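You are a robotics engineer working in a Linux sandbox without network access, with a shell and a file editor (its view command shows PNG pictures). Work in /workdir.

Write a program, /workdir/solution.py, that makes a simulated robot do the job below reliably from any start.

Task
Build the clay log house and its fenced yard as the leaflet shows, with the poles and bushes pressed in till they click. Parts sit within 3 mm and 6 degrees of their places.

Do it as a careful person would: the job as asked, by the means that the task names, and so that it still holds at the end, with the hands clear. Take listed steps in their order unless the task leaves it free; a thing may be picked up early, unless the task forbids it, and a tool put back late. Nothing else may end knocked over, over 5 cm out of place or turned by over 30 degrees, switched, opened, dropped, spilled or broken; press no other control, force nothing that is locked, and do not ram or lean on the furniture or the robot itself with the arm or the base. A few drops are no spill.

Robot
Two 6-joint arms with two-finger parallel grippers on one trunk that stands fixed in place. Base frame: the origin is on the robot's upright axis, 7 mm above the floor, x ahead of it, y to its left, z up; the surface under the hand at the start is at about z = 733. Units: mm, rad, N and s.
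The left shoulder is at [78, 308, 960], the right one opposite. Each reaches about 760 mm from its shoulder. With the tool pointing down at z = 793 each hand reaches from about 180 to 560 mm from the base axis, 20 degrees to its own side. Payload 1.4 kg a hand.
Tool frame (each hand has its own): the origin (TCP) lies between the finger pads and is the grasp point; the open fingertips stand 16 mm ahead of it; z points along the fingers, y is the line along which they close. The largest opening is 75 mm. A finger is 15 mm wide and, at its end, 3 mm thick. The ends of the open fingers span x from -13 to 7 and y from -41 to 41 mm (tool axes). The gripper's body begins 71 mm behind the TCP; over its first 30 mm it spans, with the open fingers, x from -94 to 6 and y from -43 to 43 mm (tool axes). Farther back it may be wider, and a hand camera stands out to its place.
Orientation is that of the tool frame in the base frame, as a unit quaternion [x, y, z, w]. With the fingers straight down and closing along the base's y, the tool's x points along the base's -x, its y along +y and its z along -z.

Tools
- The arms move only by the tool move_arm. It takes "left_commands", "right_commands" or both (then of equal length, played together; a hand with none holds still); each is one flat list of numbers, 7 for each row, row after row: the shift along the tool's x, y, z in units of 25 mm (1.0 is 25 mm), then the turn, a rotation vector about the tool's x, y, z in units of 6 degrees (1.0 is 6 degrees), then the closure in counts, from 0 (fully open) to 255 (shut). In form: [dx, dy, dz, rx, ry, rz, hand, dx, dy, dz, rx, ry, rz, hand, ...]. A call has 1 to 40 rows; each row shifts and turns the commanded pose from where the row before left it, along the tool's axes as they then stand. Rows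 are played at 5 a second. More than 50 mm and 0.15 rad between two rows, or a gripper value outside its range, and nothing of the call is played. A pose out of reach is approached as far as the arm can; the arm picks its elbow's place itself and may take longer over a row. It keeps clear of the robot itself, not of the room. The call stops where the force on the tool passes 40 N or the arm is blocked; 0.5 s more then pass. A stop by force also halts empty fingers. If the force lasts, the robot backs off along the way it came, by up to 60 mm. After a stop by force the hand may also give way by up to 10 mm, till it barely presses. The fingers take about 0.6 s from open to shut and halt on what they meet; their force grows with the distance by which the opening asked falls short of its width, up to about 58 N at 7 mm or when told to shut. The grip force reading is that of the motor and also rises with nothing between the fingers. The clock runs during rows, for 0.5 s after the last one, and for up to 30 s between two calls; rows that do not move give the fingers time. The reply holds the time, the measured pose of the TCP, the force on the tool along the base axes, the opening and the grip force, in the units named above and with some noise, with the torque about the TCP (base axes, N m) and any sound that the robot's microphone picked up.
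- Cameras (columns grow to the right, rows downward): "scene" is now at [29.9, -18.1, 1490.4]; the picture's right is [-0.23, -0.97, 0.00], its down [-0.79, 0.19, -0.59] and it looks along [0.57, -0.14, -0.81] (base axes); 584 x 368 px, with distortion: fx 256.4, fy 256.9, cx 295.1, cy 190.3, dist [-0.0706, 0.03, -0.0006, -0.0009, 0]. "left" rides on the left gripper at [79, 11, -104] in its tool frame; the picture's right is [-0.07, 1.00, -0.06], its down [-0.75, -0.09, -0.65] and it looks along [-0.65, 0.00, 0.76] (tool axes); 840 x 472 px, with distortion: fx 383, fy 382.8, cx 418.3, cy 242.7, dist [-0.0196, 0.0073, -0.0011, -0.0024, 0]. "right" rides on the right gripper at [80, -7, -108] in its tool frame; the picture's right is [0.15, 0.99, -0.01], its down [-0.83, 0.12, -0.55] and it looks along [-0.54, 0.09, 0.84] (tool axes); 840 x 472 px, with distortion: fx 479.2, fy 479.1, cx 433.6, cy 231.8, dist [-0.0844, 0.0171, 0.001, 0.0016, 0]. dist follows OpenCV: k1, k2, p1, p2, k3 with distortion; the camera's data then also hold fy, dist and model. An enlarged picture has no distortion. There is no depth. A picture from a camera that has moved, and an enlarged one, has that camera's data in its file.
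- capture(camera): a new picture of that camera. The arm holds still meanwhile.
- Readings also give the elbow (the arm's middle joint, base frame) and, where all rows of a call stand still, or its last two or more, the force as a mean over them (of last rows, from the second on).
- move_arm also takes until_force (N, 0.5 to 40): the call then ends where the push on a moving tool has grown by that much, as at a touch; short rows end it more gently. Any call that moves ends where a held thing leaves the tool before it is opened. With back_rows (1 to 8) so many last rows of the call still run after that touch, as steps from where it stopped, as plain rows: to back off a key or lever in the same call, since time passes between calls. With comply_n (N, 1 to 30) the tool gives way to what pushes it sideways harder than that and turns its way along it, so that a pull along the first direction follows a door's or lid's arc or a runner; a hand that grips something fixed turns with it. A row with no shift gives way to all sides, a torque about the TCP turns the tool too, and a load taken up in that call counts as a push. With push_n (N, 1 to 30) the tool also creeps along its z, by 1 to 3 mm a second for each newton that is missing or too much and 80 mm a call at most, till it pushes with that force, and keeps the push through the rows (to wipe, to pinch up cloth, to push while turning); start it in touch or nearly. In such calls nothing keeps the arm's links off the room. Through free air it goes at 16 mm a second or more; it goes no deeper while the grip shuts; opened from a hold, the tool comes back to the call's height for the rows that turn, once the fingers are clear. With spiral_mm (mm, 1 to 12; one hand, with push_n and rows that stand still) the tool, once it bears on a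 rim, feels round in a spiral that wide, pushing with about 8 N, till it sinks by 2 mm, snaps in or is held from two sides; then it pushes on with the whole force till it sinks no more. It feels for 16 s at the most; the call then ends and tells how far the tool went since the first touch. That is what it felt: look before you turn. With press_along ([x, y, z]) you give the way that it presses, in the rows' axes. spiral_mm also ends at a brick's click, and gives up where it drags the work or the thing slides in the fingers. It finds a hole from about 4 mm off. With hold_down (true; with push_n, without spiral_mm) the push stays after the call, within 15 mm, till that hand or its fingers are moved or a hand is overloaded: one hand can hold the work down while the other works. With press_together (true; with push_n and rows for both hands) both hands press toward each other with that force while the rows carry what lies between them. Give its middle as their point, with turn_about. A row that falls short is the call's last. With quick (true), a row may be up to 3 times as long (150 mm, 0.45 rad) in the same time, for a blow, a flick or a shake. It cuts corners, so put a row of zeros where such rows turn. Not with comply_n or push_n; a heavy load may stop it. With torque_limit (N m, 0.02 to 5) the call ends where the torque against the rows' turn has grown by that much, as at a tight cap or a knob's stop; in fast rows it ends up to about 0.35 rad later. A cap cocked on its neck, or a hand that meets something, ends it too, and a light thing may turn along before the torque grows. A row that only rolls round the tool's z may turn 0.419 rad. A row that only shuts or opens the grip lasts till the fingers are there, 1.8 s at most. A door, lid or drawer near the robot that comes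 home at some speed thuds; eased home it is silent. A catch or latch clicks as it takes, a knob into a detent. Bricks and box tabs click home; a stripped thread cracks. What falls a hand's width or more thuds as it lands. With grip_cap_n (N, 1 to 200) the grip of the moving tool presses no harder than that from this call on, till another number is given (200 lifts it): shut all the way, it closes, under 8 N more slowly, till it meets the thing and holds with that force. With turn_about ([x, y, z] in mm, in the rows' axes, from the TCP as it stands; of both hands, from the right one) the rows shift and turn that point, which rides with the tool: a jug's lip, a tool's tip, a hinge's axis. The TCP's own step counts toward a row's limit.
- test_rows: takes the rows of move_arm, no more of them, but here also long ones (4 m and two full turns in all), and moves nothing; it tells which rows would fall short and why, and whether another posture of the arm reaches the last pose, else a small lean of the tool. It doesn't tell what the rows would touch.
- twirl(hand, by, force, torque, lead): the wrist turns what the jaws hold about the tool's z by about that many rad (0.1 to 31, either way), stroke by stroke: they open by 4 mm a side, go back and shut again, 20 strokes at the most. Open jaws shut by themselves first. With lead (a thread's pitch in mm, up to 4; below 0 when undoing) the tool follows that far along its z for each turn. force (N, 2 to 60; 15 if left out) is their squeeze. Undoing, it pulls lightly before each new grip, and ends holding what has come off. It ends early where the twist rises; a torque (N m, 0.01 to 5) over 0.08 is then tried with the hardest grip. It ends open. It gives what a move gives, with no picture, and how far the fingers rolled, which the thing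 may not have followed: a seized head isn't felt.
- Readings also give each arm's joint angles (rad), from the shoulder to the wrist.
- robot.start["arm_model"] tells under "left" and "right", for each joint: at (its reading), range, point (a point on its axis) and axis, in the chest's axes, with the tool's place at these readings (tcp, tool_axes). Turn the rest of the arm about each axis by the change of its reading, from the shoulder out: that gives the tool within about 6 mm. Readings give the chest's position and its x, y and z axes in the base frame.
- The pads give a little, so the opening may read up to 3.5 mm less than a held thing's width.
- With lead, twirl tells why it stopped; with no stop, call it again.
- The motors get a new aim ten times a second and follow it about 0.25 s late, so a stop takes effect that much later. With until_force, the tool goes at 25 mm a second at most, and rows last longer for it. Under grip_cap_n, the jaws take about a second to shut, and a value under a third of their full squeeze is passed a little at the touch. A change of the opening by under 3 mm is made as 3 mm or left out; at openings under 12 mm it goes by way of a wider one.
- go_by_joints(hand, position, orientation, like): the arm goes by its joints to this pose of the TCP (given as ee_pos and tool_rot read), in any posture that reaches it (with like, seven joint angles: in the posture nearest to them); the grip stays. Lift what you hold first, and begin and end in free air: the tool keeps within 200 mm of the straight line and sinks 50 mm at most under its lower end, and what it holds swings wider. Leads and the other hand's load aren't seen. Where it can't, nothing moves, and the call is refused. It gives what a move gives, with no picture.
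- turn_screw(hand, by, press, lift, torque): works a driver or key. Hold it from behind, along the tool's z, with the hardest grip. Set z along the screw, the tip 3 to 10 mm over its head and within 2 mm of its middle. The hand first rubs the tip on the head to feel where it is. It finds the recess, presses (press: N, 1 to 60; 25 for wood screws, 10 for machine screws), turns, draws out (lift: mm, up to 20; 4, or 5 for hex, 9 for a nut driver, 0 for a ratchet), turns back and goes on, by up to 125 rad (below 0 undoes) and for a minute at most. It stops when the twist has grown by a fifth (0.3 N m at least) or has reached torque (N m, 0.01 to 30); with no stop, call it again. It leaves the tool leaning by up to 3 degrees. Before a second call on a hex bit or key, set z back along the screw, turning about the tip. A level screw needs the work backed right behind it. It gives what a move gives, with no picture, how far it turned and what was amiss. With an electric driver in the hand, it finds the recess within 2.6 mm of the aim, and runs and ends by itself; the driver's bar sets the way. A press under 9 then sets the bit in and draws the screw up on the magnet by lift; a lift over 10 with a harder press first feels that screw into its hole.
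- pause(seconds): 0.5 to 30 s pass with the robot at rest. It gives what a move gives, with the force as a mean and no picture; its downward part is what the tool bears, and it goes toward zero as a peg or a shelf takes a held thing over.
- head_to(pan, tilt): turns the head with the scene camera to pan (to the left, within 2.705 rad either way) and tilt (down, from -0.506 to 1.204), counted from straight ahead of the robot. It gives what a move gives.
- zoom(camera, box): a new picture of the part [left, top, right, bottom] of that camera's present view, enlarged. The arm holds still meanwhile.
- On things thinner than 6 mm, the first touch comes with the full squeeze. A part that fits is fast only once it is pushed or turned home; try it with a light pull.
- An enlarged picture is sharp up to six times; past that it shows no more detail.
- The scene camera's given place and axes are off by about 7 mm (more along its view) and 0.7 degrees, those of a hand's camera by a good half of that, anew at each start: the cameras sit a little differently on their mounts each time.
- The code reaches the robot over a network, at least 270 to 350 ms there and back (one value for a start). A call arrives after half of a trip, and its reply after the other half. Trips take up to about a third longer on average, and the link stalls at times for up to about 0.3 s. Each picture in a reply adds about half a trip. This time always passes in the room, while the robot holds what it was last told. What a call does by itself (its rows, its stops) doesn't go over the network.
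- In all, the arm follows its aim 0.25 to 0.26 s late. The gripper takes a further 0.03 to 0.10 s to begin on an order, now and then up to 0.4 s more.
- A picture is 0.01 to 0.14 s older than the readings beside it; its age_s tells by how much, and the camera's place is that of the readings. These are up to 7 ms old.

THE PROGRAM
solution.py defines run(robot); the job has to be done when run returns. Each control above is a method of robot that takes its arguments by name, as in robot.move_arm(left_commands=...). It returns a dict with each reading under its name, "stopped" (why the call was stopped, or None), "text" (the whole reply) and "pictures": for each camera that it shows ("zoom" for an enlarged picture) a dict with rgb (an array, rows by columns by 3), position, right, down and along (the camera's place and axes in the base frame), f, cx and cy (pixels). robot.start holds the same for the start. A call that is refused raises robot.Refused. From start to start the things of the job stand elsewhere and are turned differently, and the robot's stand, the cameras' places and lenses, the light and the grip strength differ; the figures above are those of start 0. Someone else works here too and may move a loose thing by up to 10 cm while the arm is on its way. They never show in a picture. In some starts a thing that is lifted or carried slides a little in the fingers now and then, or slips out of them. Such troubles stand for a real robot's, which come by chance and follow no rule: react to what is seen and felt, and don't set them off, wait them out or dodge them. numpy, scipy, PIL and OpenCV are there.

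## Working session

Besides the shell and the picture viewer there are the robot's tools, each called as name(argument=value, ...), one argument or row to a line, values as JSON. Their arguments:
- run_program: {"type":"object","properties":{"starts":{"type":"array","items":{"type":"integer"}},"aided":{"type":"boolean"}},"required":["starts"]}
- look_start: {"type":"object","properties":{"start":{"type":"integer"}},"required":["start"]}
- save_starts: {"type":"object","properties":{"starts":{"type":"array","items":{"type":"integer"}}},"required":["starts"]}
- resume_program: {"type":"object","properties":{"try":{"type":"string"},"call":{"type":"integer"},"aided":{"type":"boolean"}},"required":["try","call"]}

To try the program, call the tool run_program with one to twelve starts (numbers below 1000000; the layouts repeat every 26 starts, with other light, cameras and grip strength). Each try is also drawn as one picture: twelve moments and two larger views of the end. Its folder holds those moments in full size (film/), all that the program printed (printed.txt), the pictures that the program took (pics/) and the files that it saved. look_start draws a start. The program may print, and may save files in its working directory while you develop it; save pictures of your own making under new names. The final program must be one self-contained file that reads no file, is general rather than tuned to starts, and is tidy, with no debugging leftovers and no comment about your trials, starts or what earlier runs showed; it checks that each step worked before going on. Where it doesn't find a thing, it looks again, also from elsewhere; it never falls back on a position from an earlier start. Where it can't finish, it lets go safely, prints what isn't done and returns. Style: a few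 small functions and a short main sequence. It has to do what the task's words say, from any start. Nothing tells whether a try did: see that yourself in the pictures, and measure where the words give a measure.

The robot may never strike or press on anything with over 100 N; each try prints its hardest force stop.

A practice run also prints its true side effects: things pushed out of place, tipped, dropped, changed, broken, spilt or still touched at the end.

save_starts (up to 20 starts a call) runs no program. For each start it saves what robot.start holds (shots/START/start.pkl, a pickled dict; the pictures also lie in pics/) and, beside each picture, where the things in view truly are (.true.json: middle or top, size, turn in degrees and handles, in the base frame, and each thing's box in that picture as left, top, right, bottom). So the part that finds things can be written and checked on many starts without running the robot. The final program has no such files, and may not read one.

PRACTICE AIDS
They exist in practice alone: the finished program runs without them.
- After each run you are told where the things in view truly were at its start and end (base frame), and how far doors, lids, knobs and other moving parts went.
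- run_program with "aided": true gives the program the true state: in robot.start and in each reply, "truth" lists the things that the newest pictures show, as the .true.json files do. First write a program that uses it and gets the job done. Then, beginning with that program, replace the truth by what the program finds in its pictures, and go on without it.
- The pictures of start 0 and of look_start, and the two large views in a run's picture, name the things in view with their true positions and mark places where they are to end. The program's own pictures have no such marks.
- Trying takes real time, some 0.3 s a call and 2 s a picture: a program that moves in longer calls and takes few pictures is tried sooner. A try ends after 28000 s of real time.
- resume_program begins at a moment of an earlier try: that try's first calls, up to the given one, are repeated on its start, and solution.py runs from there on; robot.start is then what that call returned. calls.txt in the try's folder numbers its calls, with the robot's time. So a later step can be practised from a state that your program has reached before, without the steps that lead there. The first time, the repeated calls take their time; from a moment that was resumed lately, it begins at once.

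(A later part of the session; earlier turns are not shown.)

```bash
cd /workdir && cat src/h_hands.py src/k_main.py
```

```text
# ---------------------------------------------------------------- moving about, looking and taking

LOW_VIEWS = [*product((260, 320, 400, 480), (25, 35, 50))]  # the camera's distance and dip
HIGH_VIEWS = [*product((220, 280), (45, 60, 75)), (340, 35), (420, 35)]


class Hand(Arm):
    """An arm at work in the scene."""

    def __init__(self, robot, name):
        super().__init__(robot, name)
        self.scene = self.other = self.load = self.grip = None
        self.error = np.eye(4)  # takes the arm's poses to where its camera finds them, beside the lawn

    @property
    def tool(self):
        return self.error @ self.pose

    @property
    def held(self):
        return Thing(self.load.kind, self.tool @ self.load.pose)

    @property
    def true_grip(self):
        return Grip(inv(self.load.pose), self.grip.width, 0)

    @property
    def hold(self):
        slid = norm(untwist(self.load.pose @ self.grip.pose)) > 7
        return Hold(0, self, self.true_grip if slid else Grip(self.grip.pose, self.grip.width, 0), self.held, None)

    def holding(self, pose):
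        """The arm's pose that brings the load to this one."""
        return inv(self.error) @ pose @ inv(self.load.pose)

    def bulk(self):
        """The larger balls that fill the arm."""
        balls = arm_balls(self, self.angles, self.width)
        return balls[balls[:, 3] > 7]

    def room(self, angles, obstacles, others):
        """How far the arm and its load would stay from things and from the other arm."""
        balls = arm_balls(self, angles, self.width)
        apart = gap_between(balls[balls[:, 3] > 7], others).min()
        if self.load:
            balls = np.vstack([balls, np.insert(apply(self.forward(angles), self.load.points), 3, 0, 1)])
        return min(obstacles.clearance(balls), apart / 2.5 - 5, 4 * self.camera_room(angles) + 10)

    def detours(self, goal):
        """Lists of poses by way of which the tool may go to a goal, the plainest and lowest first."""
        out, back = [[end] * int(self.slack(end) > 0) for end in (self.pose, goal) @ shift(z=-70)]
        for between in [], [self.parked], out + back, [*out, self.parked, *back]:
            for level in self.scene.height + np.array([0, 120, 170, 230, 300, 380]):
                up, over = [[shift(z=level - end[2, 3]) @ end] * int(end[2, 3] < level - 15) for end in (self.pose, goal)]
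                yield up + between + over
        for end, way in product((self.pose, goal), FACETS):
            if self.slack(aside := shift(*90 * way) @ end) > 0:
                yield [aside]

    def route(self, goal):
        """The stops on the lowest clear way to a pose, or None."""
        obstacles, others, routes = Obstacles(self.scene.things), self.other.bulk(), []
        if self.slack(goal) < -25 or self.room(self.inverse(goal), obstacles, others) < -10:
            DBG('REFUSED', self.slack(goal), self.room(self.inverse(goal), obstacles, others))
            return None
        for detour in self.detours(goal):
            stops = np.clip([self.inverse(pose) for pose in (self.pose, *detour, goal)], JOINT_LOW + 0.06, JOINT_HIGH - 0.06)
            path = np.linspace(stops[:-1], stops[1:], 14, axis=1).reshape(-1, 6)
            rooms = np.array([self.room(angles, obstacles, others) for angles in path])
            ends = [rooms[k] - 3 + 60 * norm(path - path[k], axis=1) for k in (0, -1)]
            lack = max(0, (np.min(ends, 0).clip(max=25) - rooms).max())
            if lack == 0 or rooms.min() > min(0, rooms[0] - 3):
                routes.append((lack + bool(self.load) * max(self.forward(stop)[2, 3] for stop in stops) / 25, stops[1:]))
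            if lack == 0:
                break
        return cheapest_first(routes)[0][1] if routes else None

    def travel(self, *goals):
        """Goes to the first of these poses to which there is a way."""
        for goal in goals:
            stops = [] if norm(difference(goal, self.pose)) < 12 else self.route(goal)
            if stops is not None:
                for angles in stops:
                    self.jump(angles)
                return
        raise Stuck(f'the {self.name} arm finds no clear way')

    def park(self):
        self.travel(self.parked)

    def give_way(self):
        if not self.load:
            self.park()

    def viewpoints(self, thing, earlier, stands):
        """Poses from which the camera sees a thing well, and from another side than these earlier cameras."""
        points, middle, options = thing.points, thing.middle, []
        others = np.vstack([self.other.bulk() - (0, 0, depth, 0) for depth in (0, 50)])
        obstacles, blinds = Obstacles(self.scene.things), Obstacles(self.scene.things, thing)
        fingers = arm_balls(self.other, self.other.angles, self.other.width)
        for (distance, dip), bearing in product(stands, range(-180, 180, 15)):
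            pose = self.gazing(middle, distance, bearing, dip)
            if self.slack(pose) > 0 and self.room(self.inverse(pose), obstacles, others) > 25:
                eye = apply(pose, self.mount[:3, 3])
                sights = (points[:, None] + unit(eye - middle) * np.arange(12, distance, 14)[:, None]).reshape(-1, 3)
                gaps = gap_between(np.insert(sights, 3, 3, 1), fingers[fingers[:, 3] > 4])
                free = (np.minimum(blinds.gaps(sights), gaps).reshape(len(points), -1) > 0).all(1)
                alike = np.cos(np.radians([heading(middle - camera[:3, 3]) - bearing for camera in earlier]))
                options.append((5 * free.mean() - (3 + 0.7 * alike) @ alike ** 4 - distance / 200 - dip / 60
                                - 0.3 * norm(self.inverse(pose) - self.angles), pose))
        return [pose for _, pose in best_first(options)[:8]]

    def face(self, thing, earlier, stands):
        """Goes to a good viewpoint, or as near to one as it can."""
        with suppress(Stuck):
            self.travel(*self.viewpoints(thing, earlier, stands))

    def picture(self, points):
        """A picture that takes in these points."""
        whole = View(None, self.lens, self.pose @ self.mount)
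        pixels = whole.project(points).clip(0, 2 * self.lens[:2, 2])
        middle = whole.pose[:3, 3] + 200 * whole.ray((pixels.min(0) + pixels.max(0)) / 2)
        return self.look(middle, (np.ptp(pixels, axis=0) / (3.5, 2) + 1).max() / whole.scale(middle))

    def screened(self, view, thing, left_out=None):
        """The picture with the hands and whatever stands before a thing marked."""
        others = [other for other in self.scene.house[1:] + self.scene.parts if other not in (thing, left_out)]
        view.hide(screens(thing, others + self.scene.fixtures[1:2], view.pose[:3, 3])
                  + hand_pieces(view.pose @ inv(self.mount), self.width)
                  + hand_pieces(self.other.tool, self.other.width))
        return view

    def close_up(self, part, margin=25):
        return self.screened(self.picture(np.vstack(part.points[:, None] + margin * FACETS)), part)

    def lawn_view(self, thing):
        """A picture of a thing over the lawn, with the camera located by the lawn; None if that fails."""
        lawn = self.scene.lawn
        view = self.picture(np.vstack([*thing.pieces, *lawn.pieces]))
        seen = lawn.seen_in(view)
        DBG(' lawn', self.name, None if seen is None else difference(seen, lawn.pose))
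        if seen is None:
            return None
        if norm(difference(seen, lawn.pose)) > 12:
            self.scene.move(lawn, seen)
            raise Lost('the lawn has moved')
        self.error = lawn.pose @ inv(seen)
        view.pose = self.error @ view.pose
        return view

    def examine(self, part, grip):
        """Finds a part's exact pose from two sides, and stays before it."""
        least = 0.2 if part.kind in ('roof half', 'bush') or part is self.scene.latest else 0.36
        before, self.scene.latest = backed(part.pose @ grip.pose, 50), part
        self.other.give_way()
        self.face(part, [before @ self.mount], HIGH_VIEWS)
        views = [self.close_up(part)]
        self.travel(before)
        views.append(self.close_up(part))
        spread = np.sqrt(np.square([(6, 6, 2.5), (4, 4, 5)]) @ part.pose[:3, :3] ** 2).ravel()
        score, found = located(views, part, spread, self.scene.support(part.middle))
        if score < least * 0.93 ** self.scene.setbacks or doubles(found, self.scene.house):
            raise Lost(f'the {part.kind} is not where it was')
        part.pose = found.pose
        if part.kind == 'door' and not self.other.load:
            part.pose = knob_up(face_on(views, part.pose), part.pose)

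    def seek(self, part):
        """Looks for a part that may have come to lie in any way, under or near its last place; tells if it is found."""
        drop, obstacles = part.middle[2] - self.scene.support(part.middle), Obstacles(self.scene.things, part)
        fallen, views = Thing(part.kind, shift(z=min(20 - drop, 0)) @ part.pose), []
        straight = [shift(z=-depth) @ part.pose for depth in np.arange(0, drop + 1, 20)]
        self.other.give_way()
        for _ in range(3):
            self.face(fallen, [view.pose for view in views], HIGH_VIEWS[3:])
            views.append(self.scene.balanced(self.close_up(fallen, 80)))
            options = [(0, None)]
            for view in views:
                view.hide(all_pieces(thing for thing in self.scene.house[1:] + self.scene.parts if thing is not part))
            for pose in either_way(part.kind, straight + tumbled(views[-2:], fallen)) if views[1:] else []:
                guess = Thing(part.kind, pose)
                score, found = located([self.screened(view, guess, part) for view in views[-2:]], guess,
                                       (5, 5, 5, 8, 8, 8), self.scene.support(guess.middle))
                options += [(score * likelihood(found), found)] * obstacles.bear(found)
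            score, found = best_first(options)[0]
            if views[1:]: SOUGHT(self, views[-2:], part, fallen, score, found)
            if score > 0.28:
                part.pose = levelled(found)
                return True
        return False

    def lower(self, tool, opening):
        """Brings the fingers to a pose."""
        self.other.give_way()
        self.travel(backed(tool, 50))
        self.opening = opening
        self.slide(backed(tool, 28), 8)
        self.settle(backed(tool, 28), (2, 2, 2 - 4 * min(tool[2, 2], 0), 2, 2, 2))
        self.slide(tool, 10)
        self.settle(tool, 1.5)

    def lift(self, goal):
        """Draws straight back to a pose, as far as the arm reaches."""
        with suppress(Stuck):
            self.slide(goal, 10)

    def grasp(self, thing, grip):
        self.lower(thing.pose @ grip.pose, grip.opening)
        self.set_jaws(0)
        DBG('gripped', difference(self.pose, thing.pose @ grip.pose), self.width)
        if not -3 < self.width - grip.width < 3:
            thing.misses += self.width < 2
            raise Lost(f'the fingers miss the {thing.kind}')

    def take(self, part, grip, giver=None):
        self.grasp(part, grip)
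        slip = untwist(inv(self.pose) @ part.pose @ grip.pose) * (1, 0, 1, 0, 1, 0)
        self.load, self.grip, self.error = Thing(part.kind, twist(slip) @ inv(grip.pose)), grip, np.eye(4)
        self.scene.parts.remove(part)
        if giver:
            giver.let_go()
            giver.park()
        else:
            self.lift(shift(z=60) @ self.pose)

    def lay_down(self, pose):
        self.error = np.eye(4)
        self.travel(self.holding(shift(z=50) @ pose))
        self.slide(self.holding(shift(z=10) @ pose), 10)
        self.settle(self.holding(shift(z=8) @ pose), (3, 3, 4, 2, 2, 3))
        self.slide(self.holding(pose), 4, (0, 0, -3))
        self.scene.latest = self.held
        self.scene.parts.append(self.scene.latest)
        self.let_go()

    def let_go(self):
        self.load = None
        self.set_jaws(self.width + 14)
        self.lift(backed(self.pose, 50))
        self.set_jaws(75)


def likelihood(part):
    """A part most often comes to rest level, and seldom upside down."""
    return 1 + 0.12 * (abs(part.pose[2, :3]).max() > 0.98) - 0.35 * (part.pose[2, 2] < -0.9 and part.kind != 'bush')


def levelled(part):
    """A part's pose; a round one that lies on its side is turned about its axis till its y is level."""
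    return part.pose @ turn('z', heading(-part.pose[2]) if part.kind in ROUND and part.pose[2, 2] < 0.95 else 0)


def crossing(sights, pose, middle, spread):
    """Where the middle of a part is, near a pose, by its poses in several views."""
    weight, pull = np.diag(1 / np.square(spread)), np.zeros(3)
    for view, sight in sights:
        ray = unit(apply(sight, middle) - view.pose[:3, 3]) @ pose[:3, :3]
        across = np.eye(3) - np.outer(ray, ray)
        weight, pull = weight + across, pull + across @ (apply(inv(pose) @ sight, middle) - middle)
    return shift(*apply(pose, middle + np.linalg.solve(weight, pull)) - apply(sight, middle)) @ sight


def tumbled(views, part):
    """Likely poses of a part that lies in any way, some way off."""
    kind, middle, options = part.kind, marks(part.kind).mean(0), []
    if kind == 'bush':
        spots = [view.ground(view.pose[:3, 3] + view.ray(heart), part.middle[2]) for view in views
                 for heart in rose_hearts(view, part.middle, 150) if not sample(view.cover, [heart])]
        return distinct([((norm(spots - spot, axis=1) < 18).sum(), shift(*spot) @ inv(BALL_MIDDLE)) for spot in spots], 6)
    rolls = [0] if kind in ('pole', 'beam') else range(0, 360 if kind == 'roof half' else 181, 18)
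    flat, leaning = attitudes(kind, FALLEN[kind], 5), attitudes(kind, product(range(-90, 91, 18), rolls), 10)
    poses = [shift(*part.middle - apply(rest, middle)) @ rest for rest in flat + leaning]
    for found in zip(*(sweep(view, kind, poses, 90, 2.5) for view in views)):
        scores, sights = zip(*found)
        pose = crossing(zip(views, sights), sights[0], middle, (40, 40, 40))
        misses = [norm(view.project(apply(pose, middle)) - view.project(apply(sight, middle))) / view.scale(part.middle)
                  for view, sight in zip(views, sights)]
        options.append((np.mean(scores) / (1 + (max(misses) / 8) ** 2), pose))
    return distinct(options[:len(flat)], 8) + distinct(options[len(flat):], 10)


def located(views, part, spread, floor):
    """A part's pose from close pictures, with its score; it is known to about this spread along its own axes."""
    if part.kind != 'bush':
        return by_outline(views, part, spread, floor)
    sights = [bush_in(view, part.pose, spread[0]) for view in views]
    score, pose = best_first((min(2 * score, 0.6), pose) for score, pose in reversed(sights))[0]
    LOCATED(views, part, spread, floor, Thing('bush', pose), score, sights)
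    return (score, Thing('bush', pose)) if score or len(views) == 1 else upturned_bush(views, (pose @ BALL_MIDDLE)[:3, 3])


def upturned_bush(views, middle):
    """A bush near a point that shows its peg and but few of its roses, with its score."""
    rests = [shift(*middle - (0, 0, 12)) @ turn('z', yaw) @ ball_lying(tilt)
             for yaw in range(0, 360, 15) for tilt in range(85, 180, 13)]
    scores = np.sum([[score for score, _ in sweep(view, 'upturned bush', rests, 16, 1)] for view in views], 0)
    score, found = by_outline(views, Thing('upturned bush', rests[scores.argmax()]), (6, 6, 6, 8, 8, 1), 0)
    hearts = sum(len(rose_hearts(view, found.middle, 15)) for view in views)
    return min(score, 0.35) * (hearts > 1), Thing('bush', found.pose)


def by_outline(views, part, spread, floor):
    middle, spread = shift(*marks(part.kind).mean(0)), np.array(spread)
    foot = min(floor + 1 - part.pose[2, 3], middle[2, 3]) if part.pose[2, 2] > 0.9 else WHOLE
    axis = np.eye(6)[3 + spread[3:].argmax()] * spread
    turned = [part.pose @ middle @ twist(share * axis) @ inv(middle) for share in np.linspace(-2, 2, 7)]
    sights = [search(view, part.kind, turned, 16, 1, foot)[0][1] for view in views]
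    guesses = [part.pose] + [crossing(chosen, part.pose, middle[:3, 3], spread[:3])
                             for chosen in [*zip(zip(views, sights)), zip(views, sights)]]
    options = [rated(views, part.kind, guess, spread / 2, foot, 0.3) for guess in guesses]
    odd = [norm(untwist(inv(part.pose) @ found.pose) / spread) for _, found in options]
    score, found = best_first((score / (1 + (off / 8) ** 2), found) for (score, found), off in zip(options, odd))[0]
    LOCATED(views, part, spread, floor, found, score, options)
    return score, found

# ---------------------------------------------------------------- the job

def ways_on(scene, hands, part, seats):
    """Holds by which a part that cannot go straight to its seat is laid down more handily, freed or passed on."""
    obstacles, holds = Obstacles(scene.things, part), takings(hands, scene.things, part)
    onward = carried(all_holds(hands, part), seats, obstacles)
    if part.kind in LYING and holds and onward:
        yield way_to_rest(holds, resting_places(scene, part, []), obstacles, onward)
    for tilt in range(51, int(np.degrees(np.arccos(0.999 * part.pose[2, 2]))) - 25, 20) if part.kind == 'bush' else ():
        places = resting_places(scene, part, [], ball_lying(tilt))
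        yield way_to_rest(takings(hands, scene.things, part, any_grips), places, obstacles)
    hemmed_in = not takings(hands, scene.things, part, any_grips, 3)
    for other in scene.parts:
        if other is not part and other.kind in (STANDING if hemmed_in else LYING) and norm(other.middle - part.middle) < 130:
            rest = [thing for thing in scene.things if thing is not other]
            freed = takings(hands, rest, part, any_grips) if hemmed_in else moves(hands, rest, [part], seats)
            yield freed and way_aside(scene, hands, other, [footprint([part], margin=60)])


def next_move(scene, hands, kind, seats):
    """The hold by which to take the next part, strays on the lawn first; it has no pose if it has to be changed."""
    parts = scene.riders(scene.lawn) or [part for part in scene.parts if part.kind == kind]
    wanted = [part for part in parts if part.kind == kind]
    if not parts:
        raise Lost(f'no {kind} is in sight')
    for hold in chain(moves(hands, scene.things, wanted, seats), *(ways_on(scene, hands, part, seats) for part in wanted)):
        if hold:
            return hold
    for give, part in product((0, 3, 6), parts):
        holds, scene.latest = takings(hands, scene.things, part, any_grips, give), part
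        passing = part in wanted and way_across(hands, holds, seats, Obstacles(scene.things, part))
        for hold in passing or holds:
            return hold._replace(pose=None)
    raise Stuck(f'no {kind} can be brought to its place')


def hand_over(scene, giver, hold):
    DBG('===== pass', giver.name, untwist(hold.pose))
    giver.error = np.eye(4)
    hold.arm.park()
    giver.travel(giver.holding(hold.pose))
    part = scene.latest = giver.held
    scene.parts.append(part)
    try:
        hold.arm.examine(part, hold.grip)
        hold.arm.take(part, hold.grip, giver)
    finally:
        scene.parts = [other for other in scene.parts if other is not part]


def resting_hold(scene, hand, seats=()):
    """A way to lay down what a hand holds: upright, or else as it hangs, best so that it can be passed on to a seat."""
    kind, obstacles = hand.load.kind, Obstacles(scene.things)
    hanging = grounded(kind, DOWN @ hand.load.pose)
    onward = [hold for hold in all_holds(scene.hands, hand.held, any_grips) if seats and hold.grip.cost < 5
              and (hanging @ hold.grip.pose)[2, 2] < -0.8 and way_across(scene.hands, [hold], seats, obstacles)]
    for attitude, further in [(None, [])] * (kind in STANDING) + [(hanging, onward), (hanging, [])]:
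        if hold := way_to_rest([hand.hold], resting_places(scene, hand.held, [], attitude), obstacles, further):
            return hold
    raise Stuck(f'there is no room for the {kind}')


def onward_hold(scene, hands, kind, seats):
    """Passes what is held from hand to hand till it can be set into its seat; gives that hold, or one to lay it down."""
    for passes in range(4):
        giver, obstacles = next(hand for hand in hands if hand.load), Obstacles(scene.things)
        if giver.load.kind != kind:
            break
        if any(grip.pose is giver.grip.pose for grip in grips_for(kind)):
            for hold in carried([giver.hold], seats, obstacles):
                return hold
        if passes == 3 or not (passing := way_across(hands, [giver.hold], seats, obstacles)):
            break
        hand_over(scene, giver, passing[1])
    return resting_hold(scene, giver, seats * (giver.load.kind == kind))


def place_part(scene, hands, kind, place):
    for _ in range(5):
        seats = turns_of(kind, scene.lawn.pose @ place)
        hold = None if any(hand.load for hand in hands) else fetch(lambda: next_move(scene, hands, kind, seats))
        if hold is None or hold.pose is None:
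            hold = onward_hold(scene, hands, kind, seats)
        DBG('fetched', hold.part.kind, hold.arm.name, hold.cost)
        if any(hold.pose is seat for seat in seats):
            fitting = Fitting(hold.arm, hold.pose)
            fitting.insert()
            fitting.release()
            scene.built.append((kind, place))
            return
        hold.arm.lay_down(hold.pose)
    raise Stuck(f'the {kind} does not come to lie handily')


def withdraw(scene, hands, wanted=()):
    """Takes the hands out of the way; they keep only a part of a wanted kind."""
    for hand in sorted(hands, key=lambda hand: (bool(hand.load), hand.opening < 75)):
        if hand.load:
            hand.note(hand.robot.pause(seconds=1))
            if hand.width < hand.grip.width - 4:
                scene.latest, hand.load = hand.held, None
                scene.parts.append(scene.latest)
        if hand.load:
            hand.lift(shift(z=60) @ hand.pose)
            if hand.load.kind not in wanted:
                hand.lay_down(resting_hold(scene, hand).pose)
        elif hand.opening < 75:
            hand.let_go()
        hand.give_way()


def look_again(scene, hands):
    """Looks for the part last dealt with, then over the whole table, and from the hands too for what is still missing."""
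    kept = [part for part in scene.parts if part is scene.latest]
    scene.phantoms = [] if scene.missing else scene.phantoms[-2:]
    if kept and (scene.latest.misses > 1 or not nearer(hands, scene.latest).seek(scene.latest)):
        scene.phantoms.append(kept.pop())
    for hand in hands:
        hand.park()
    scene.survey(kept)
    for hand in hands:
        if scene.missing and not hand.load:
            hand.travel(hand.gazing((430, -170 * hand.side, scene.height), 430, 25 * hand.side, 68))
            plan = plan_of(hand.look(scene.lawn.middle, 1000), lambda point: hand.look(point, 150), scene.height)
            unseen = cv2.dilate(1 - plan.rgb.any(2).astype(np.uint8), np.ones((15, 15)))
            scene.gather(scene.balanced(plan), FALLEN, unseen | scene.paper, True)
            hand.park()


def persist(scene, hands, action, *details):
    """Tries a step several times, and tells if it worked.

    After a trouble it withdraws the hands and looks anew; after the same one again, it also takes the part anew.
    """
    troubles = []
    for attempt in range(TRIES):
        try:
            scene.setbacks = attempt
            if attempt:
                withdraw(scene, hands, details[:troubles.count(troubles[-1]) % 2])
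                look_again(scene, hands)
            if attempt and action is place_part:
                (bring_near if attempt % 2 else nudge)(scene, hands)
            action(scene, hands, *details)
            scene.margin, scene.phantoms = 15, []
            return True
        except Trouble as trouble:
            print(f'{trouble}; looking again')
            troubles.append(str(trouble))
            TROUBLE(trouble)
            CKPT(scene, hands)
            scene.margin = min(scene.margin + 10 * isinstance(trouble, Stuck), 45)
    with suppress(Trouble):
        withdraw(scene, hands)
    return False


def set_up(robot, hands, pan):
    """Raises and calibrates the arms, and looks over the table."""
    for hand in hands:
        hand.rise()
    head = Head(robot, pan)
    lawn = Lawn(head)
    calibrate(hands, head, lawn)
    scene = Scene(head, hands, lawn)
    for hand, other in zip(hands, hands[::-1]):
        hand.scene, hand.other = scene, other
    scene.survey()
    scene.homes = {board.kind: board.pose for board in (lawn, *scene.racks)}
    return scene


def find_work(robot, hands):
    """Sets up, if need be again with the head turned otherwise; gives the scene or None."""
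    for pan in (0, 0, 0.2, -0.2):
        try:
            return set_up(robot, hands, pan)
        except Trouble as trouble:
            print(f'{trouble}; looking again')
    return None


def run(robot):
    if RESUME: scene, hands = RESTORE(robot)
    else:
        hands = [Hand(robot, 'left'), Hand(robot, 'right')]
        scene = find_work(robot, hands)
    if scene is None:
        print('Nothing is built.')
        return
    STATE['scene'] = scene
    CKPT(scene, hands)
    if not scene.built:
        persist(scene, hands, bring_near)
    for kind, place in list(chain(*STEPS))[len(scene.built):]:
        CKPT(scene, hands)
        DBG('=====', kind)
        if not persist(scene, hands, place_part, kind, place):
            print('Not built:', ', '.join(KIT[len(scene.built):]))
            return
    CKPT(scene, hands)
    if not persist(scene, hands, put_racks_back):
        print('The racks are not back in their places.')
```

```bash
cd /workdir && cat src/i_fitting.py src/j_boards.py
```

```text
# ---------------------------------------------------------------- fitting parts

ENTRIES = {  # heights over the seat: where a part comes between others, where it has to be in line; its leading point
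    'lower side wall': (60, 60, (0, 0, 0)), 'window wall': (24, 24, (0, 0, 0)), 'gable': (18, 6, (0, 0, 18)),
    'plain end wall': (33, 33, (0, 0, 27)), 'doorway wall': (33, 33, (0, 0, 27)), 'door': (8, 8, (10, 0, -8)),
    'short fence': (8, 8, (0, 0, -8)), 'long fence': (8, 8, (0, 0, -8)), 'pole': (7, 7, (0, 0, -7)),
    'bush': (7, 7, (0, 0, -7)), 'beam': (7, 6, (0, 0, 0)), 'roof half': (16, 6.5, (0, 0, 25))}
DOOR_CANT = shift(x=-3) @ turn('y', 14)  # the door's corner on the camera's side goes into the slot first


class Fitting:
    """One hand sets its load into a seat, while the other watches."""

    def __init__(self, hand, seat):
        self.hand, self.seat, self.kind = hand, seat, hand.load.kind
        self.stands = []  # from where the other hand has looked
        self.tip = turn('z', 180 * (hand.load.pose[0, 0] < 0)) @ shift(*ENTRIES[self.kind][2])

    def bad_grip(self, words):
        """Notes that the part is not held as planned, so that it is taken anew."""
        self.hand.grip = self.hand.true_grip
        return Trouble(f'the {self.kind} {words}')

    def views(self, thing, anew):
        """More and more pictures of a thing: the hand's own, then the other's from one side after another."""
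        hand, watcher, views = self.hand, self.hand.other, []
        for number, looker in enumerate((hand, watcher, watcher, watcher)):
            if number > (0 if anew else 1):
                watcher.face(thing(), [view.pose for view in views] + self.stands[-2:], LOW_VIEWS)
                self.stands.append(watcher.pose @ watcher.mount)
            view = looker.lawn_view(thing())
            if view:
                views.append(looker.screened(view, thing()))
            if view and views[1:] or number == 3 and len(views) == 1:
                yield views

    def sight(self, thing, spread, anew):
        """Where the part is, beside the lawn."""
        options = [(0, None)]
        for views in self.views(thing, anew):
            options.append(located(views, thing(), spread, self.hand.scene.lawn.pose[2, 3]))
            if options[-1][0] > 0.45:
                break
        score, found = best_first(options)[0]
        if score < 0.2:
            raise Lost(f'the {self.kind} is not made out')
        return found.pose

    def measure(self):
        """Looks how the load lies in the fingers."""
        hand = self.hand
        spread = (3, 3, 4, 4, 4, 0.1) if self.kind in ROUND else (4, 1.5, 4, 1.5, 4, 1.5)
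        if self.kind == 'bush':
            bush = Thing('bush', hand.pose @ hand.load.pose)
            bush = located([hand.close_up(bush)], bush, spread, 0)[1]
            hand.load.pose = inv(hand.pose) @ bush.pose
            hand.lawn_view(hand.held)
        else:
            pose = self.sight(lambda: hand.held, spread, True)
            hand.load.pose = inv(hand.tool) @ pose
        cost = awkwardness(hand, None, self.seat, hand.hold.grip, Obstacles(hand.scene.things, give=1))
        if cost == np.inf or self.kind in CLICKING and hand.true_grip.headroom < 1.3:
            raise self.bad_grip('has slid too far in the fingers')

    @property
    def height(self):
        return (self.hand.held.pose - self.seat)[2, 3]

    def press(self, leeway):
        """Pushes the load home; tells whether it got there."""
        hand = self.hand
        if self.height > 12:
            hand.slide(hand.holding(shift(z=10) @ self.seat), 10)
            if self.height > 20:
                raise Trouble(f'something is in the way of the {self.kind}')
        for force in (10, 18, 26, 32, 37) if self.kind in CLICKING else (5, 10, 15):
            hand.slide(hand.holding(self.seat), 10, (0, 0, -force))
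            DBG(' pushed', force, untwist(inv(self.seat) @ hand.held.pose), hand.reply[hand.name + '_wrist_force'], SOUND(hand.reply))
            if hand.clicks if self.kind in CLICKING else self.height < 1.8 + leeway - force / 8:
                return True
        return False

    def enter(self):
        """Feels whether the load has found its way in."""
        hand, depth = self.hand, ENTRIES[self.kind][1] - 4.5
        if self.kind == 'door':
            hand.slide(hand.holding(shift(z=5) @ self.seat), 5, 3 * (self.seat @ self.tip)[:3, 0] - (0, 0, 4))
        if self.height > depth:
            hand.slide(shift(z=-2) @ hand.pose, 5, (0, 0, -7))
            DBG(' probed', untwist(inv(self.seat) @ hand.held.pose), hand.reply[hand.name + '_wrist_force'])
        return self.height < depth

    def insert(self):
        """Comes down onto the seat again and again, each time corrected by how far it missed, till the part is in."""
        hand, tip, (clear, entry, _) = self.hand, self.tip, ENTRIES[self.kind]
        goal = shift(z=entry) @ self.seat @ tip @ (DOOR_CANT if self.kind == 'door' else np.eye(4))
        hand.travel(hand.holding(shift(z=clear - entry + 30) @ goal @ inv(tip)))
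        self.measure()
        aim = shift(z=clear - entry + 5) @ goal
        hand.stroke(hand.holding(aim @ inv(tip)), 16)
        trim, balks = difference(aim, hand.held.pose @ tip), 0
        DBG(' trim', trim)
        for attempt in range(14):
            spot = shift(*apply(turn('z', 137.5 * attempt), (0.5 * max(0, attempt - 2) ** 0.5, 0, 0))) @ goal
            spot = goal if self.kind == 'beam' else spot
            trim[:2], hand.clicks = trim[:2].clip(-10, 10), 0
            hand.stroke(hand.holding(nudged(shift(z=-8) @ spot, trim) @ inv(tip)), clear - entry + 24)
            miss = difference(spot, hand.held.pose @ tip)
            DBG(' landed', untwist(inv(goal) @ hand.held.pose @ tip), hand.reply[hand.name + '_wrist_force'])
            in_line = self.kind != 'beam' or abs(miss[:3] @ goal[:3, 0]) < 0.6 + attempt / 10
            entered = in_line and norm(miss[:2]) < 4 and self.enter()
            if entered and self.press(attempt / 12):
                return
            balks += bool(entered and self.kind in CLICKING or norm(miss[:2]) > 8)
            trim += miss * (0.7, 0.7, 0, 0, 0, 0.7)
            hand.slide(shift(z=max(5, clear + 12 - self.height)) @ hand.pose, 8)
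            if balks == 4:
                break
            if attempt % 2:
                self.measure()
        raise self.bad_grip('does not go in')

    def release(self):
        """Lets go, and looks whether the part has stayed in its place, unless it has clicked in."""
        scene = self.hand.scene
        part = scene.latest = Thing(self.kind, self.seat)
        scene.parts.append(part)
        self.hand.let_go()
        for anew in (False, True):
            if self.kind not in CLICKING:
                part.pose = self.sight(lambda: part, (2, 2, 2, 2, 2, 2), anew)
            off = (part.middle - Thing(self.kind, self.seat).middle) @ self.seat[:3, :3]
            if norm(off * (1, 0.7, 1)) < 2.3 and norm(difference(part.pose, self.seat)[3:]) < 5:
                return scene.parts.remove(part)
        raise Trouble(f'the {self.kind} has not stayed in its place')



# ---------------------------------------------------------------- bringing things within reach

HANDLES = {  # what a board may be dragged by, and by how many mm off its middle the grip keeps it from turning
    'dowel': 12, 'pole': 12, 'short fence': 25, 'long fence': 25, **dict.fromkeys(('door', *WALLS), 70)}


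def fetch(choose):
    """Takes a part by the hold that is chosen, and chosen again after a close look at it."""
    examined = []
    while True:
        hold = choose()
        if (hold.arm, hold.part) in examined:
            hold.arm.take(hold.part, hold.grip)
            return hold
        hold.arm.examine(hold.part, hold.grip)
        hold.part.pose = levelled(hold.part)
        examined.append((hold.arm, hold.part))


def way_aside(scene, hands, part, lanes, ghosts=()):
    """The easiest way to lay a part down outside these lanes, and clear of things that are yet to come, or None."""
    holds = takings(hands, scene.things, part)
    return holds and way_to_rest(holds, resting_places(scene, part, lanes), Obstacles([*scene.things, *ghosts], part))


def on_table(scene, part):
    """Whether a part rests on the table, if only with one end."""
    feet = part.points[marks(part.kind)[:, 2] < 5]
    borne = feet[scene.support(feet) > scene.height, :2].astype(np.float32)
    if len(borne) in (0, len(feet)):
        return len(borne) == 0
    return cv2.pointPolygonTest(cv2.convexHull(borne), part.middle[:2], True) < -2 - 6 * (part.kind == 'bush')


def clear_lanes(scene, hands, shifts):
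    """Takes away what lies in the way of the boards, or only half on one."""
    def choose():
        hold = way_aside(scene, hands, part, lanes, ghosts)
        if not hold:
            raise Stuck(f'the {part.kind} cannot be laid aside')
        return hold

    lanes = [footprint([board], [10 * unit(way), way], 25 if board is scene.lawn else 12) for board, way in shifts]
    ghosts = [Thing(thing.kind, shift(*way) @ thing.pose) for board, way in shifts for thing in scene.riders(board)]
    for part in list(scene.parts):
        if on_table(scene, part) and overlap(lanes[0], footprint([part])):
            DBG('===== aside', part.kind)
            try:
                hold = fetch(choose)
                hold.arm.lay_down(hold.pose)
            except Stuck as stuck:
                print(stuck)


def best_pull(scene, hands, board, way):
    """The hold by which a board is dragged farthest on its way without turning much, and that stretch of the way."""
    things, options, radius = scene.things, [], norm(HALVES[board.kind]) / 1.8
    askew = (difference(scene.homes[board.kind], board.pose)[5] + 90) % 180 - 90
    for handle in things:
        inside = (abs(apply(inv(board.pose), handle.pose[:3, 3])) < (*HALVES[board.kind], RACK_TOP + 3)).all()
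        if inside and handle.kind in HANDLES and handle.pose[2, 2] > 0.98:
            lever = np.cross(handle.pose[:3, 3] - board.pose[:3, 3], (*unit(way), 0))[2]
            rate = np.degrees(np.copysign(max(abs(lever) - HANDLES[handle.kind], 1), lever) / (radius ** 2 + lever ** 2))
            stretch = unit(way) * np.clip((askew + 13 * np.sign(rate)) / rate, 0, norm(way))
            holds = carried(all_holds(hands, handle), [handle.pose], Obstacles(things, handle))
            holds = carried(holds, [shift(*stretch) @ handle.pose], Obstacles(scene.fixtures)) * int(norm(stretch) > 12)
            options += [(norm(stretch) - 2 * hold.cost - abs(askew - rate * norm(stretch)), hold, stretch) for hold in holds]
    if not options:
        raise Stuck(f'the {board.kind} cannot be dragged')
    return best_first(options)[0][1:]


def shove(hand, board, way):
    """Moves a board with the fingers that are on it, then looks where it has got to."""
    start = hand.pose
    hand.haul(way, 11 if board.kind == 'lawn' else 4)
    DBG('hauled', way, difference(hand.pose, start), hand.reply[hand.name + '_wrist_force'])
    hand.scene.move(board, shift(*(hand.pose - start)[:2, 3]) @ board.pose)
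    hand.let_go()
    hand.park()
    hand.scene.track(board)


def drag(scene, hands, board, way):
    (_, hand, grip, handle, _), stretch = best_pull(scene, hands, board, way)
    DBG('===== drag', board.kind, way, hand.name, handle.kind, stretch)
    if board is scene.lawn:
        hand.other.give_way()
        hand.travel(backed(handle.pose @ grip.pose, 50))
        if not hand.lawn_view(handle) and not scene.setbacks:
            raise Lost('the lawn is not where it was')
    else:
        hand.examine(handle, grip)
    hand.grasp(handle, grip)
    shove(hand, board, stretch)


def bring_near(scene, hands):
    """Drags the lawn and the racks till the arms reach all that they have to."""
    for count in range(12):
        shifts = arrangement(scene, hands)
        DBG('arrangement', [(board.kind, way.round()) for board, way in shifts])
        if not shifts:
            break
        free = [hand for hand in hands if not hand.load]
        clear_lanes(scene, free, shifts)
        drag(scene, free, *shifts[0])
    if count:
        scene.survey()


def pushings(scene, hands, thing, spot, way, beyond):
    """The holds in which shut fingers come down to a spot in a thing's frame and push it this way, among other things."""
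    holds = [Hold(0, hand, Grip(fingers_at(spot, yaw, pitch), 0, 0, 0), thing, None)
             for hand, yaw, pitch in product(hands, (-135, -90, 90, 135, 180), PITCHES)]
    for gone, obstacles in ((0 * way, Obstacles(scene.things)), (14 * unit(way), Obstacles(scene.things, thing)),
                            (way, Obstacles(beyond, thing))):
        holds = carried(holds, [shift(*gone) @ thing.pose], obstacles, 50)
    return holds


def nudges(scene, hands, part):
    """Ways in which shut fingers may push a part to where it can be taken, or else nearer: cost, hold, way."""
    others, level = [thing for thing in scene.things if thing is not part], scene.support(part.middle)
    for bearing, length in product(range(0, 360, 20), (25, 50)):
        course = shift(*part.middle[:2], level + 4) @ turn('z', bearing)
        way, points = length * course[:2, 0], apply(inv(course), part.points)
        moved = Thing(part.kind, shift(*way) @ part.pose)
        if scene.support(moved.middle) == level and Obstacles(others).gaps(moved.points + (0, 0, 8)).min() > 0:
            costs = [hold.cost for hold in takings(hands, others, moved, any_grips)]
            cost = min(costs + [norm(moved.middle - nearer(hands, part).shoulder)])
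            for lean in (0, 20, 40):
                spot = inv(part.pose) @ course @ shift(points[abs(points[:, 1]) < 10, 0].min() - 16 - lean / 5)
                for hold in pushings(scene, hands, part, spot @ turn('y', lean), way + 14 * unit(way), others):
                    yield cost + hold.cost, hold, way


def nudge(scene, hands):
    """Pushes the part last dealt with to where it can be taken, if it is hemmed in or too far off."""
    part = scene.latest
    if part in scene.parts and not any(hand.load for hand in hands) and not takings(hands, scene.things, part, any_grips):
        for _, (_, hand, grip, *_), way in cheapest_first(nudges(scene, hands, part))[:1]:
            DBG('===== nudge', part.kind, way)
            hand.lower(part.pose @ grip.pose, 0)
            hand.haul(way + 14 * unit(way), 1)
            hand.let_go()
            part.pose = shift(*way) @ part.pose
            if not hand.seek(part):
                raise Lost(f'the {part.kind} is not where it was pushed')


def pushes_home(scene, hands, board):
    """Ways in which shut fingers may push a board by an edge toward where it lay: cost, hold, way."""
    miss, others = untwist(inv(board.pose) @ scene.homes[board.kind]), {scene.lawn, *scene.racks} - {board}
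    paper = sum(scene.paper_in(footprint([Thing(board.kind, pose)])) for pose in (board.pose, scene.homes[board.kind]))
    beyond = scene.fixtures + scene.racks if board is scene.lawn else scene.things
    for (axis, half), share in product(zip(np.eye(3), HALVES[board.kind]), (1, 0.7, 0.4)):
        way, inward = share * board.pose[:2, :3] @ (axis * miss[:3]).clip(-150, 150), axis * np.sign(miss[:3])
        lane = footprint([board], [way / 2, way + 12 * unit(way)])
        swept = max(0, scene.paper_in(footprint([board], [(0, 0), way])) - paper)
        if norm(way) > 14 and swept < 500 * (1 + scene.setbacks) and not any(overlap(lane, footprint([other])) for other in others):
            aside = np.clip(((miss[5] + 90) % 180 - 90) * 100 / (norm(way) + 30), -half / 3, half / 3)
            spot = shift(*-inward * (half + 16)) @ turn('z', heading(inward)) @ shift(0, -aside, scene.height + 4 - board.pose[2, 3])
            for hold in pushings(scene, hands, board, spot, way, beyond):
                yield hold.cost + swept / 20 - norm(way), hold, way + 10 * unit(way)


def put_racks_back(scene, hands):
    """Pushes the racks to where they lay; the lawn is moved back only while it is in their way."""
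    for _ in range(20):
        astray = [rack for rack in scene.racks if norm((scene.homes[rack.kind] - rack.pose)[:2, 3]) > 32]
        DBG('===== back', [(rack.kind, difference(scene.homes[rack.kind], rack.pose).round()) for rack in astray])
        if not astray:
            return
        pushes = (cheapest_first(chain(*(pushes_home(scene, hands, rack) for rack in astray)))
                  or cheapest_first(pushes_home(scene, hands, scene.lawn)))
        if pushes:
            _, (_, hand, grip, board, _), way = pushes[0]
            DBG('===== push', board.kind, way)
            hand.lower(board.pose @ grip.pose, 0)
            shove(hand, board, way)
        else:
            drag(scene, hands, scene.lawn, 50 * unit((scene.homes['lawn'] - scene.lawn.pose)[:2, 3]))
    raise Stuck('the racks are not back in their places')
```

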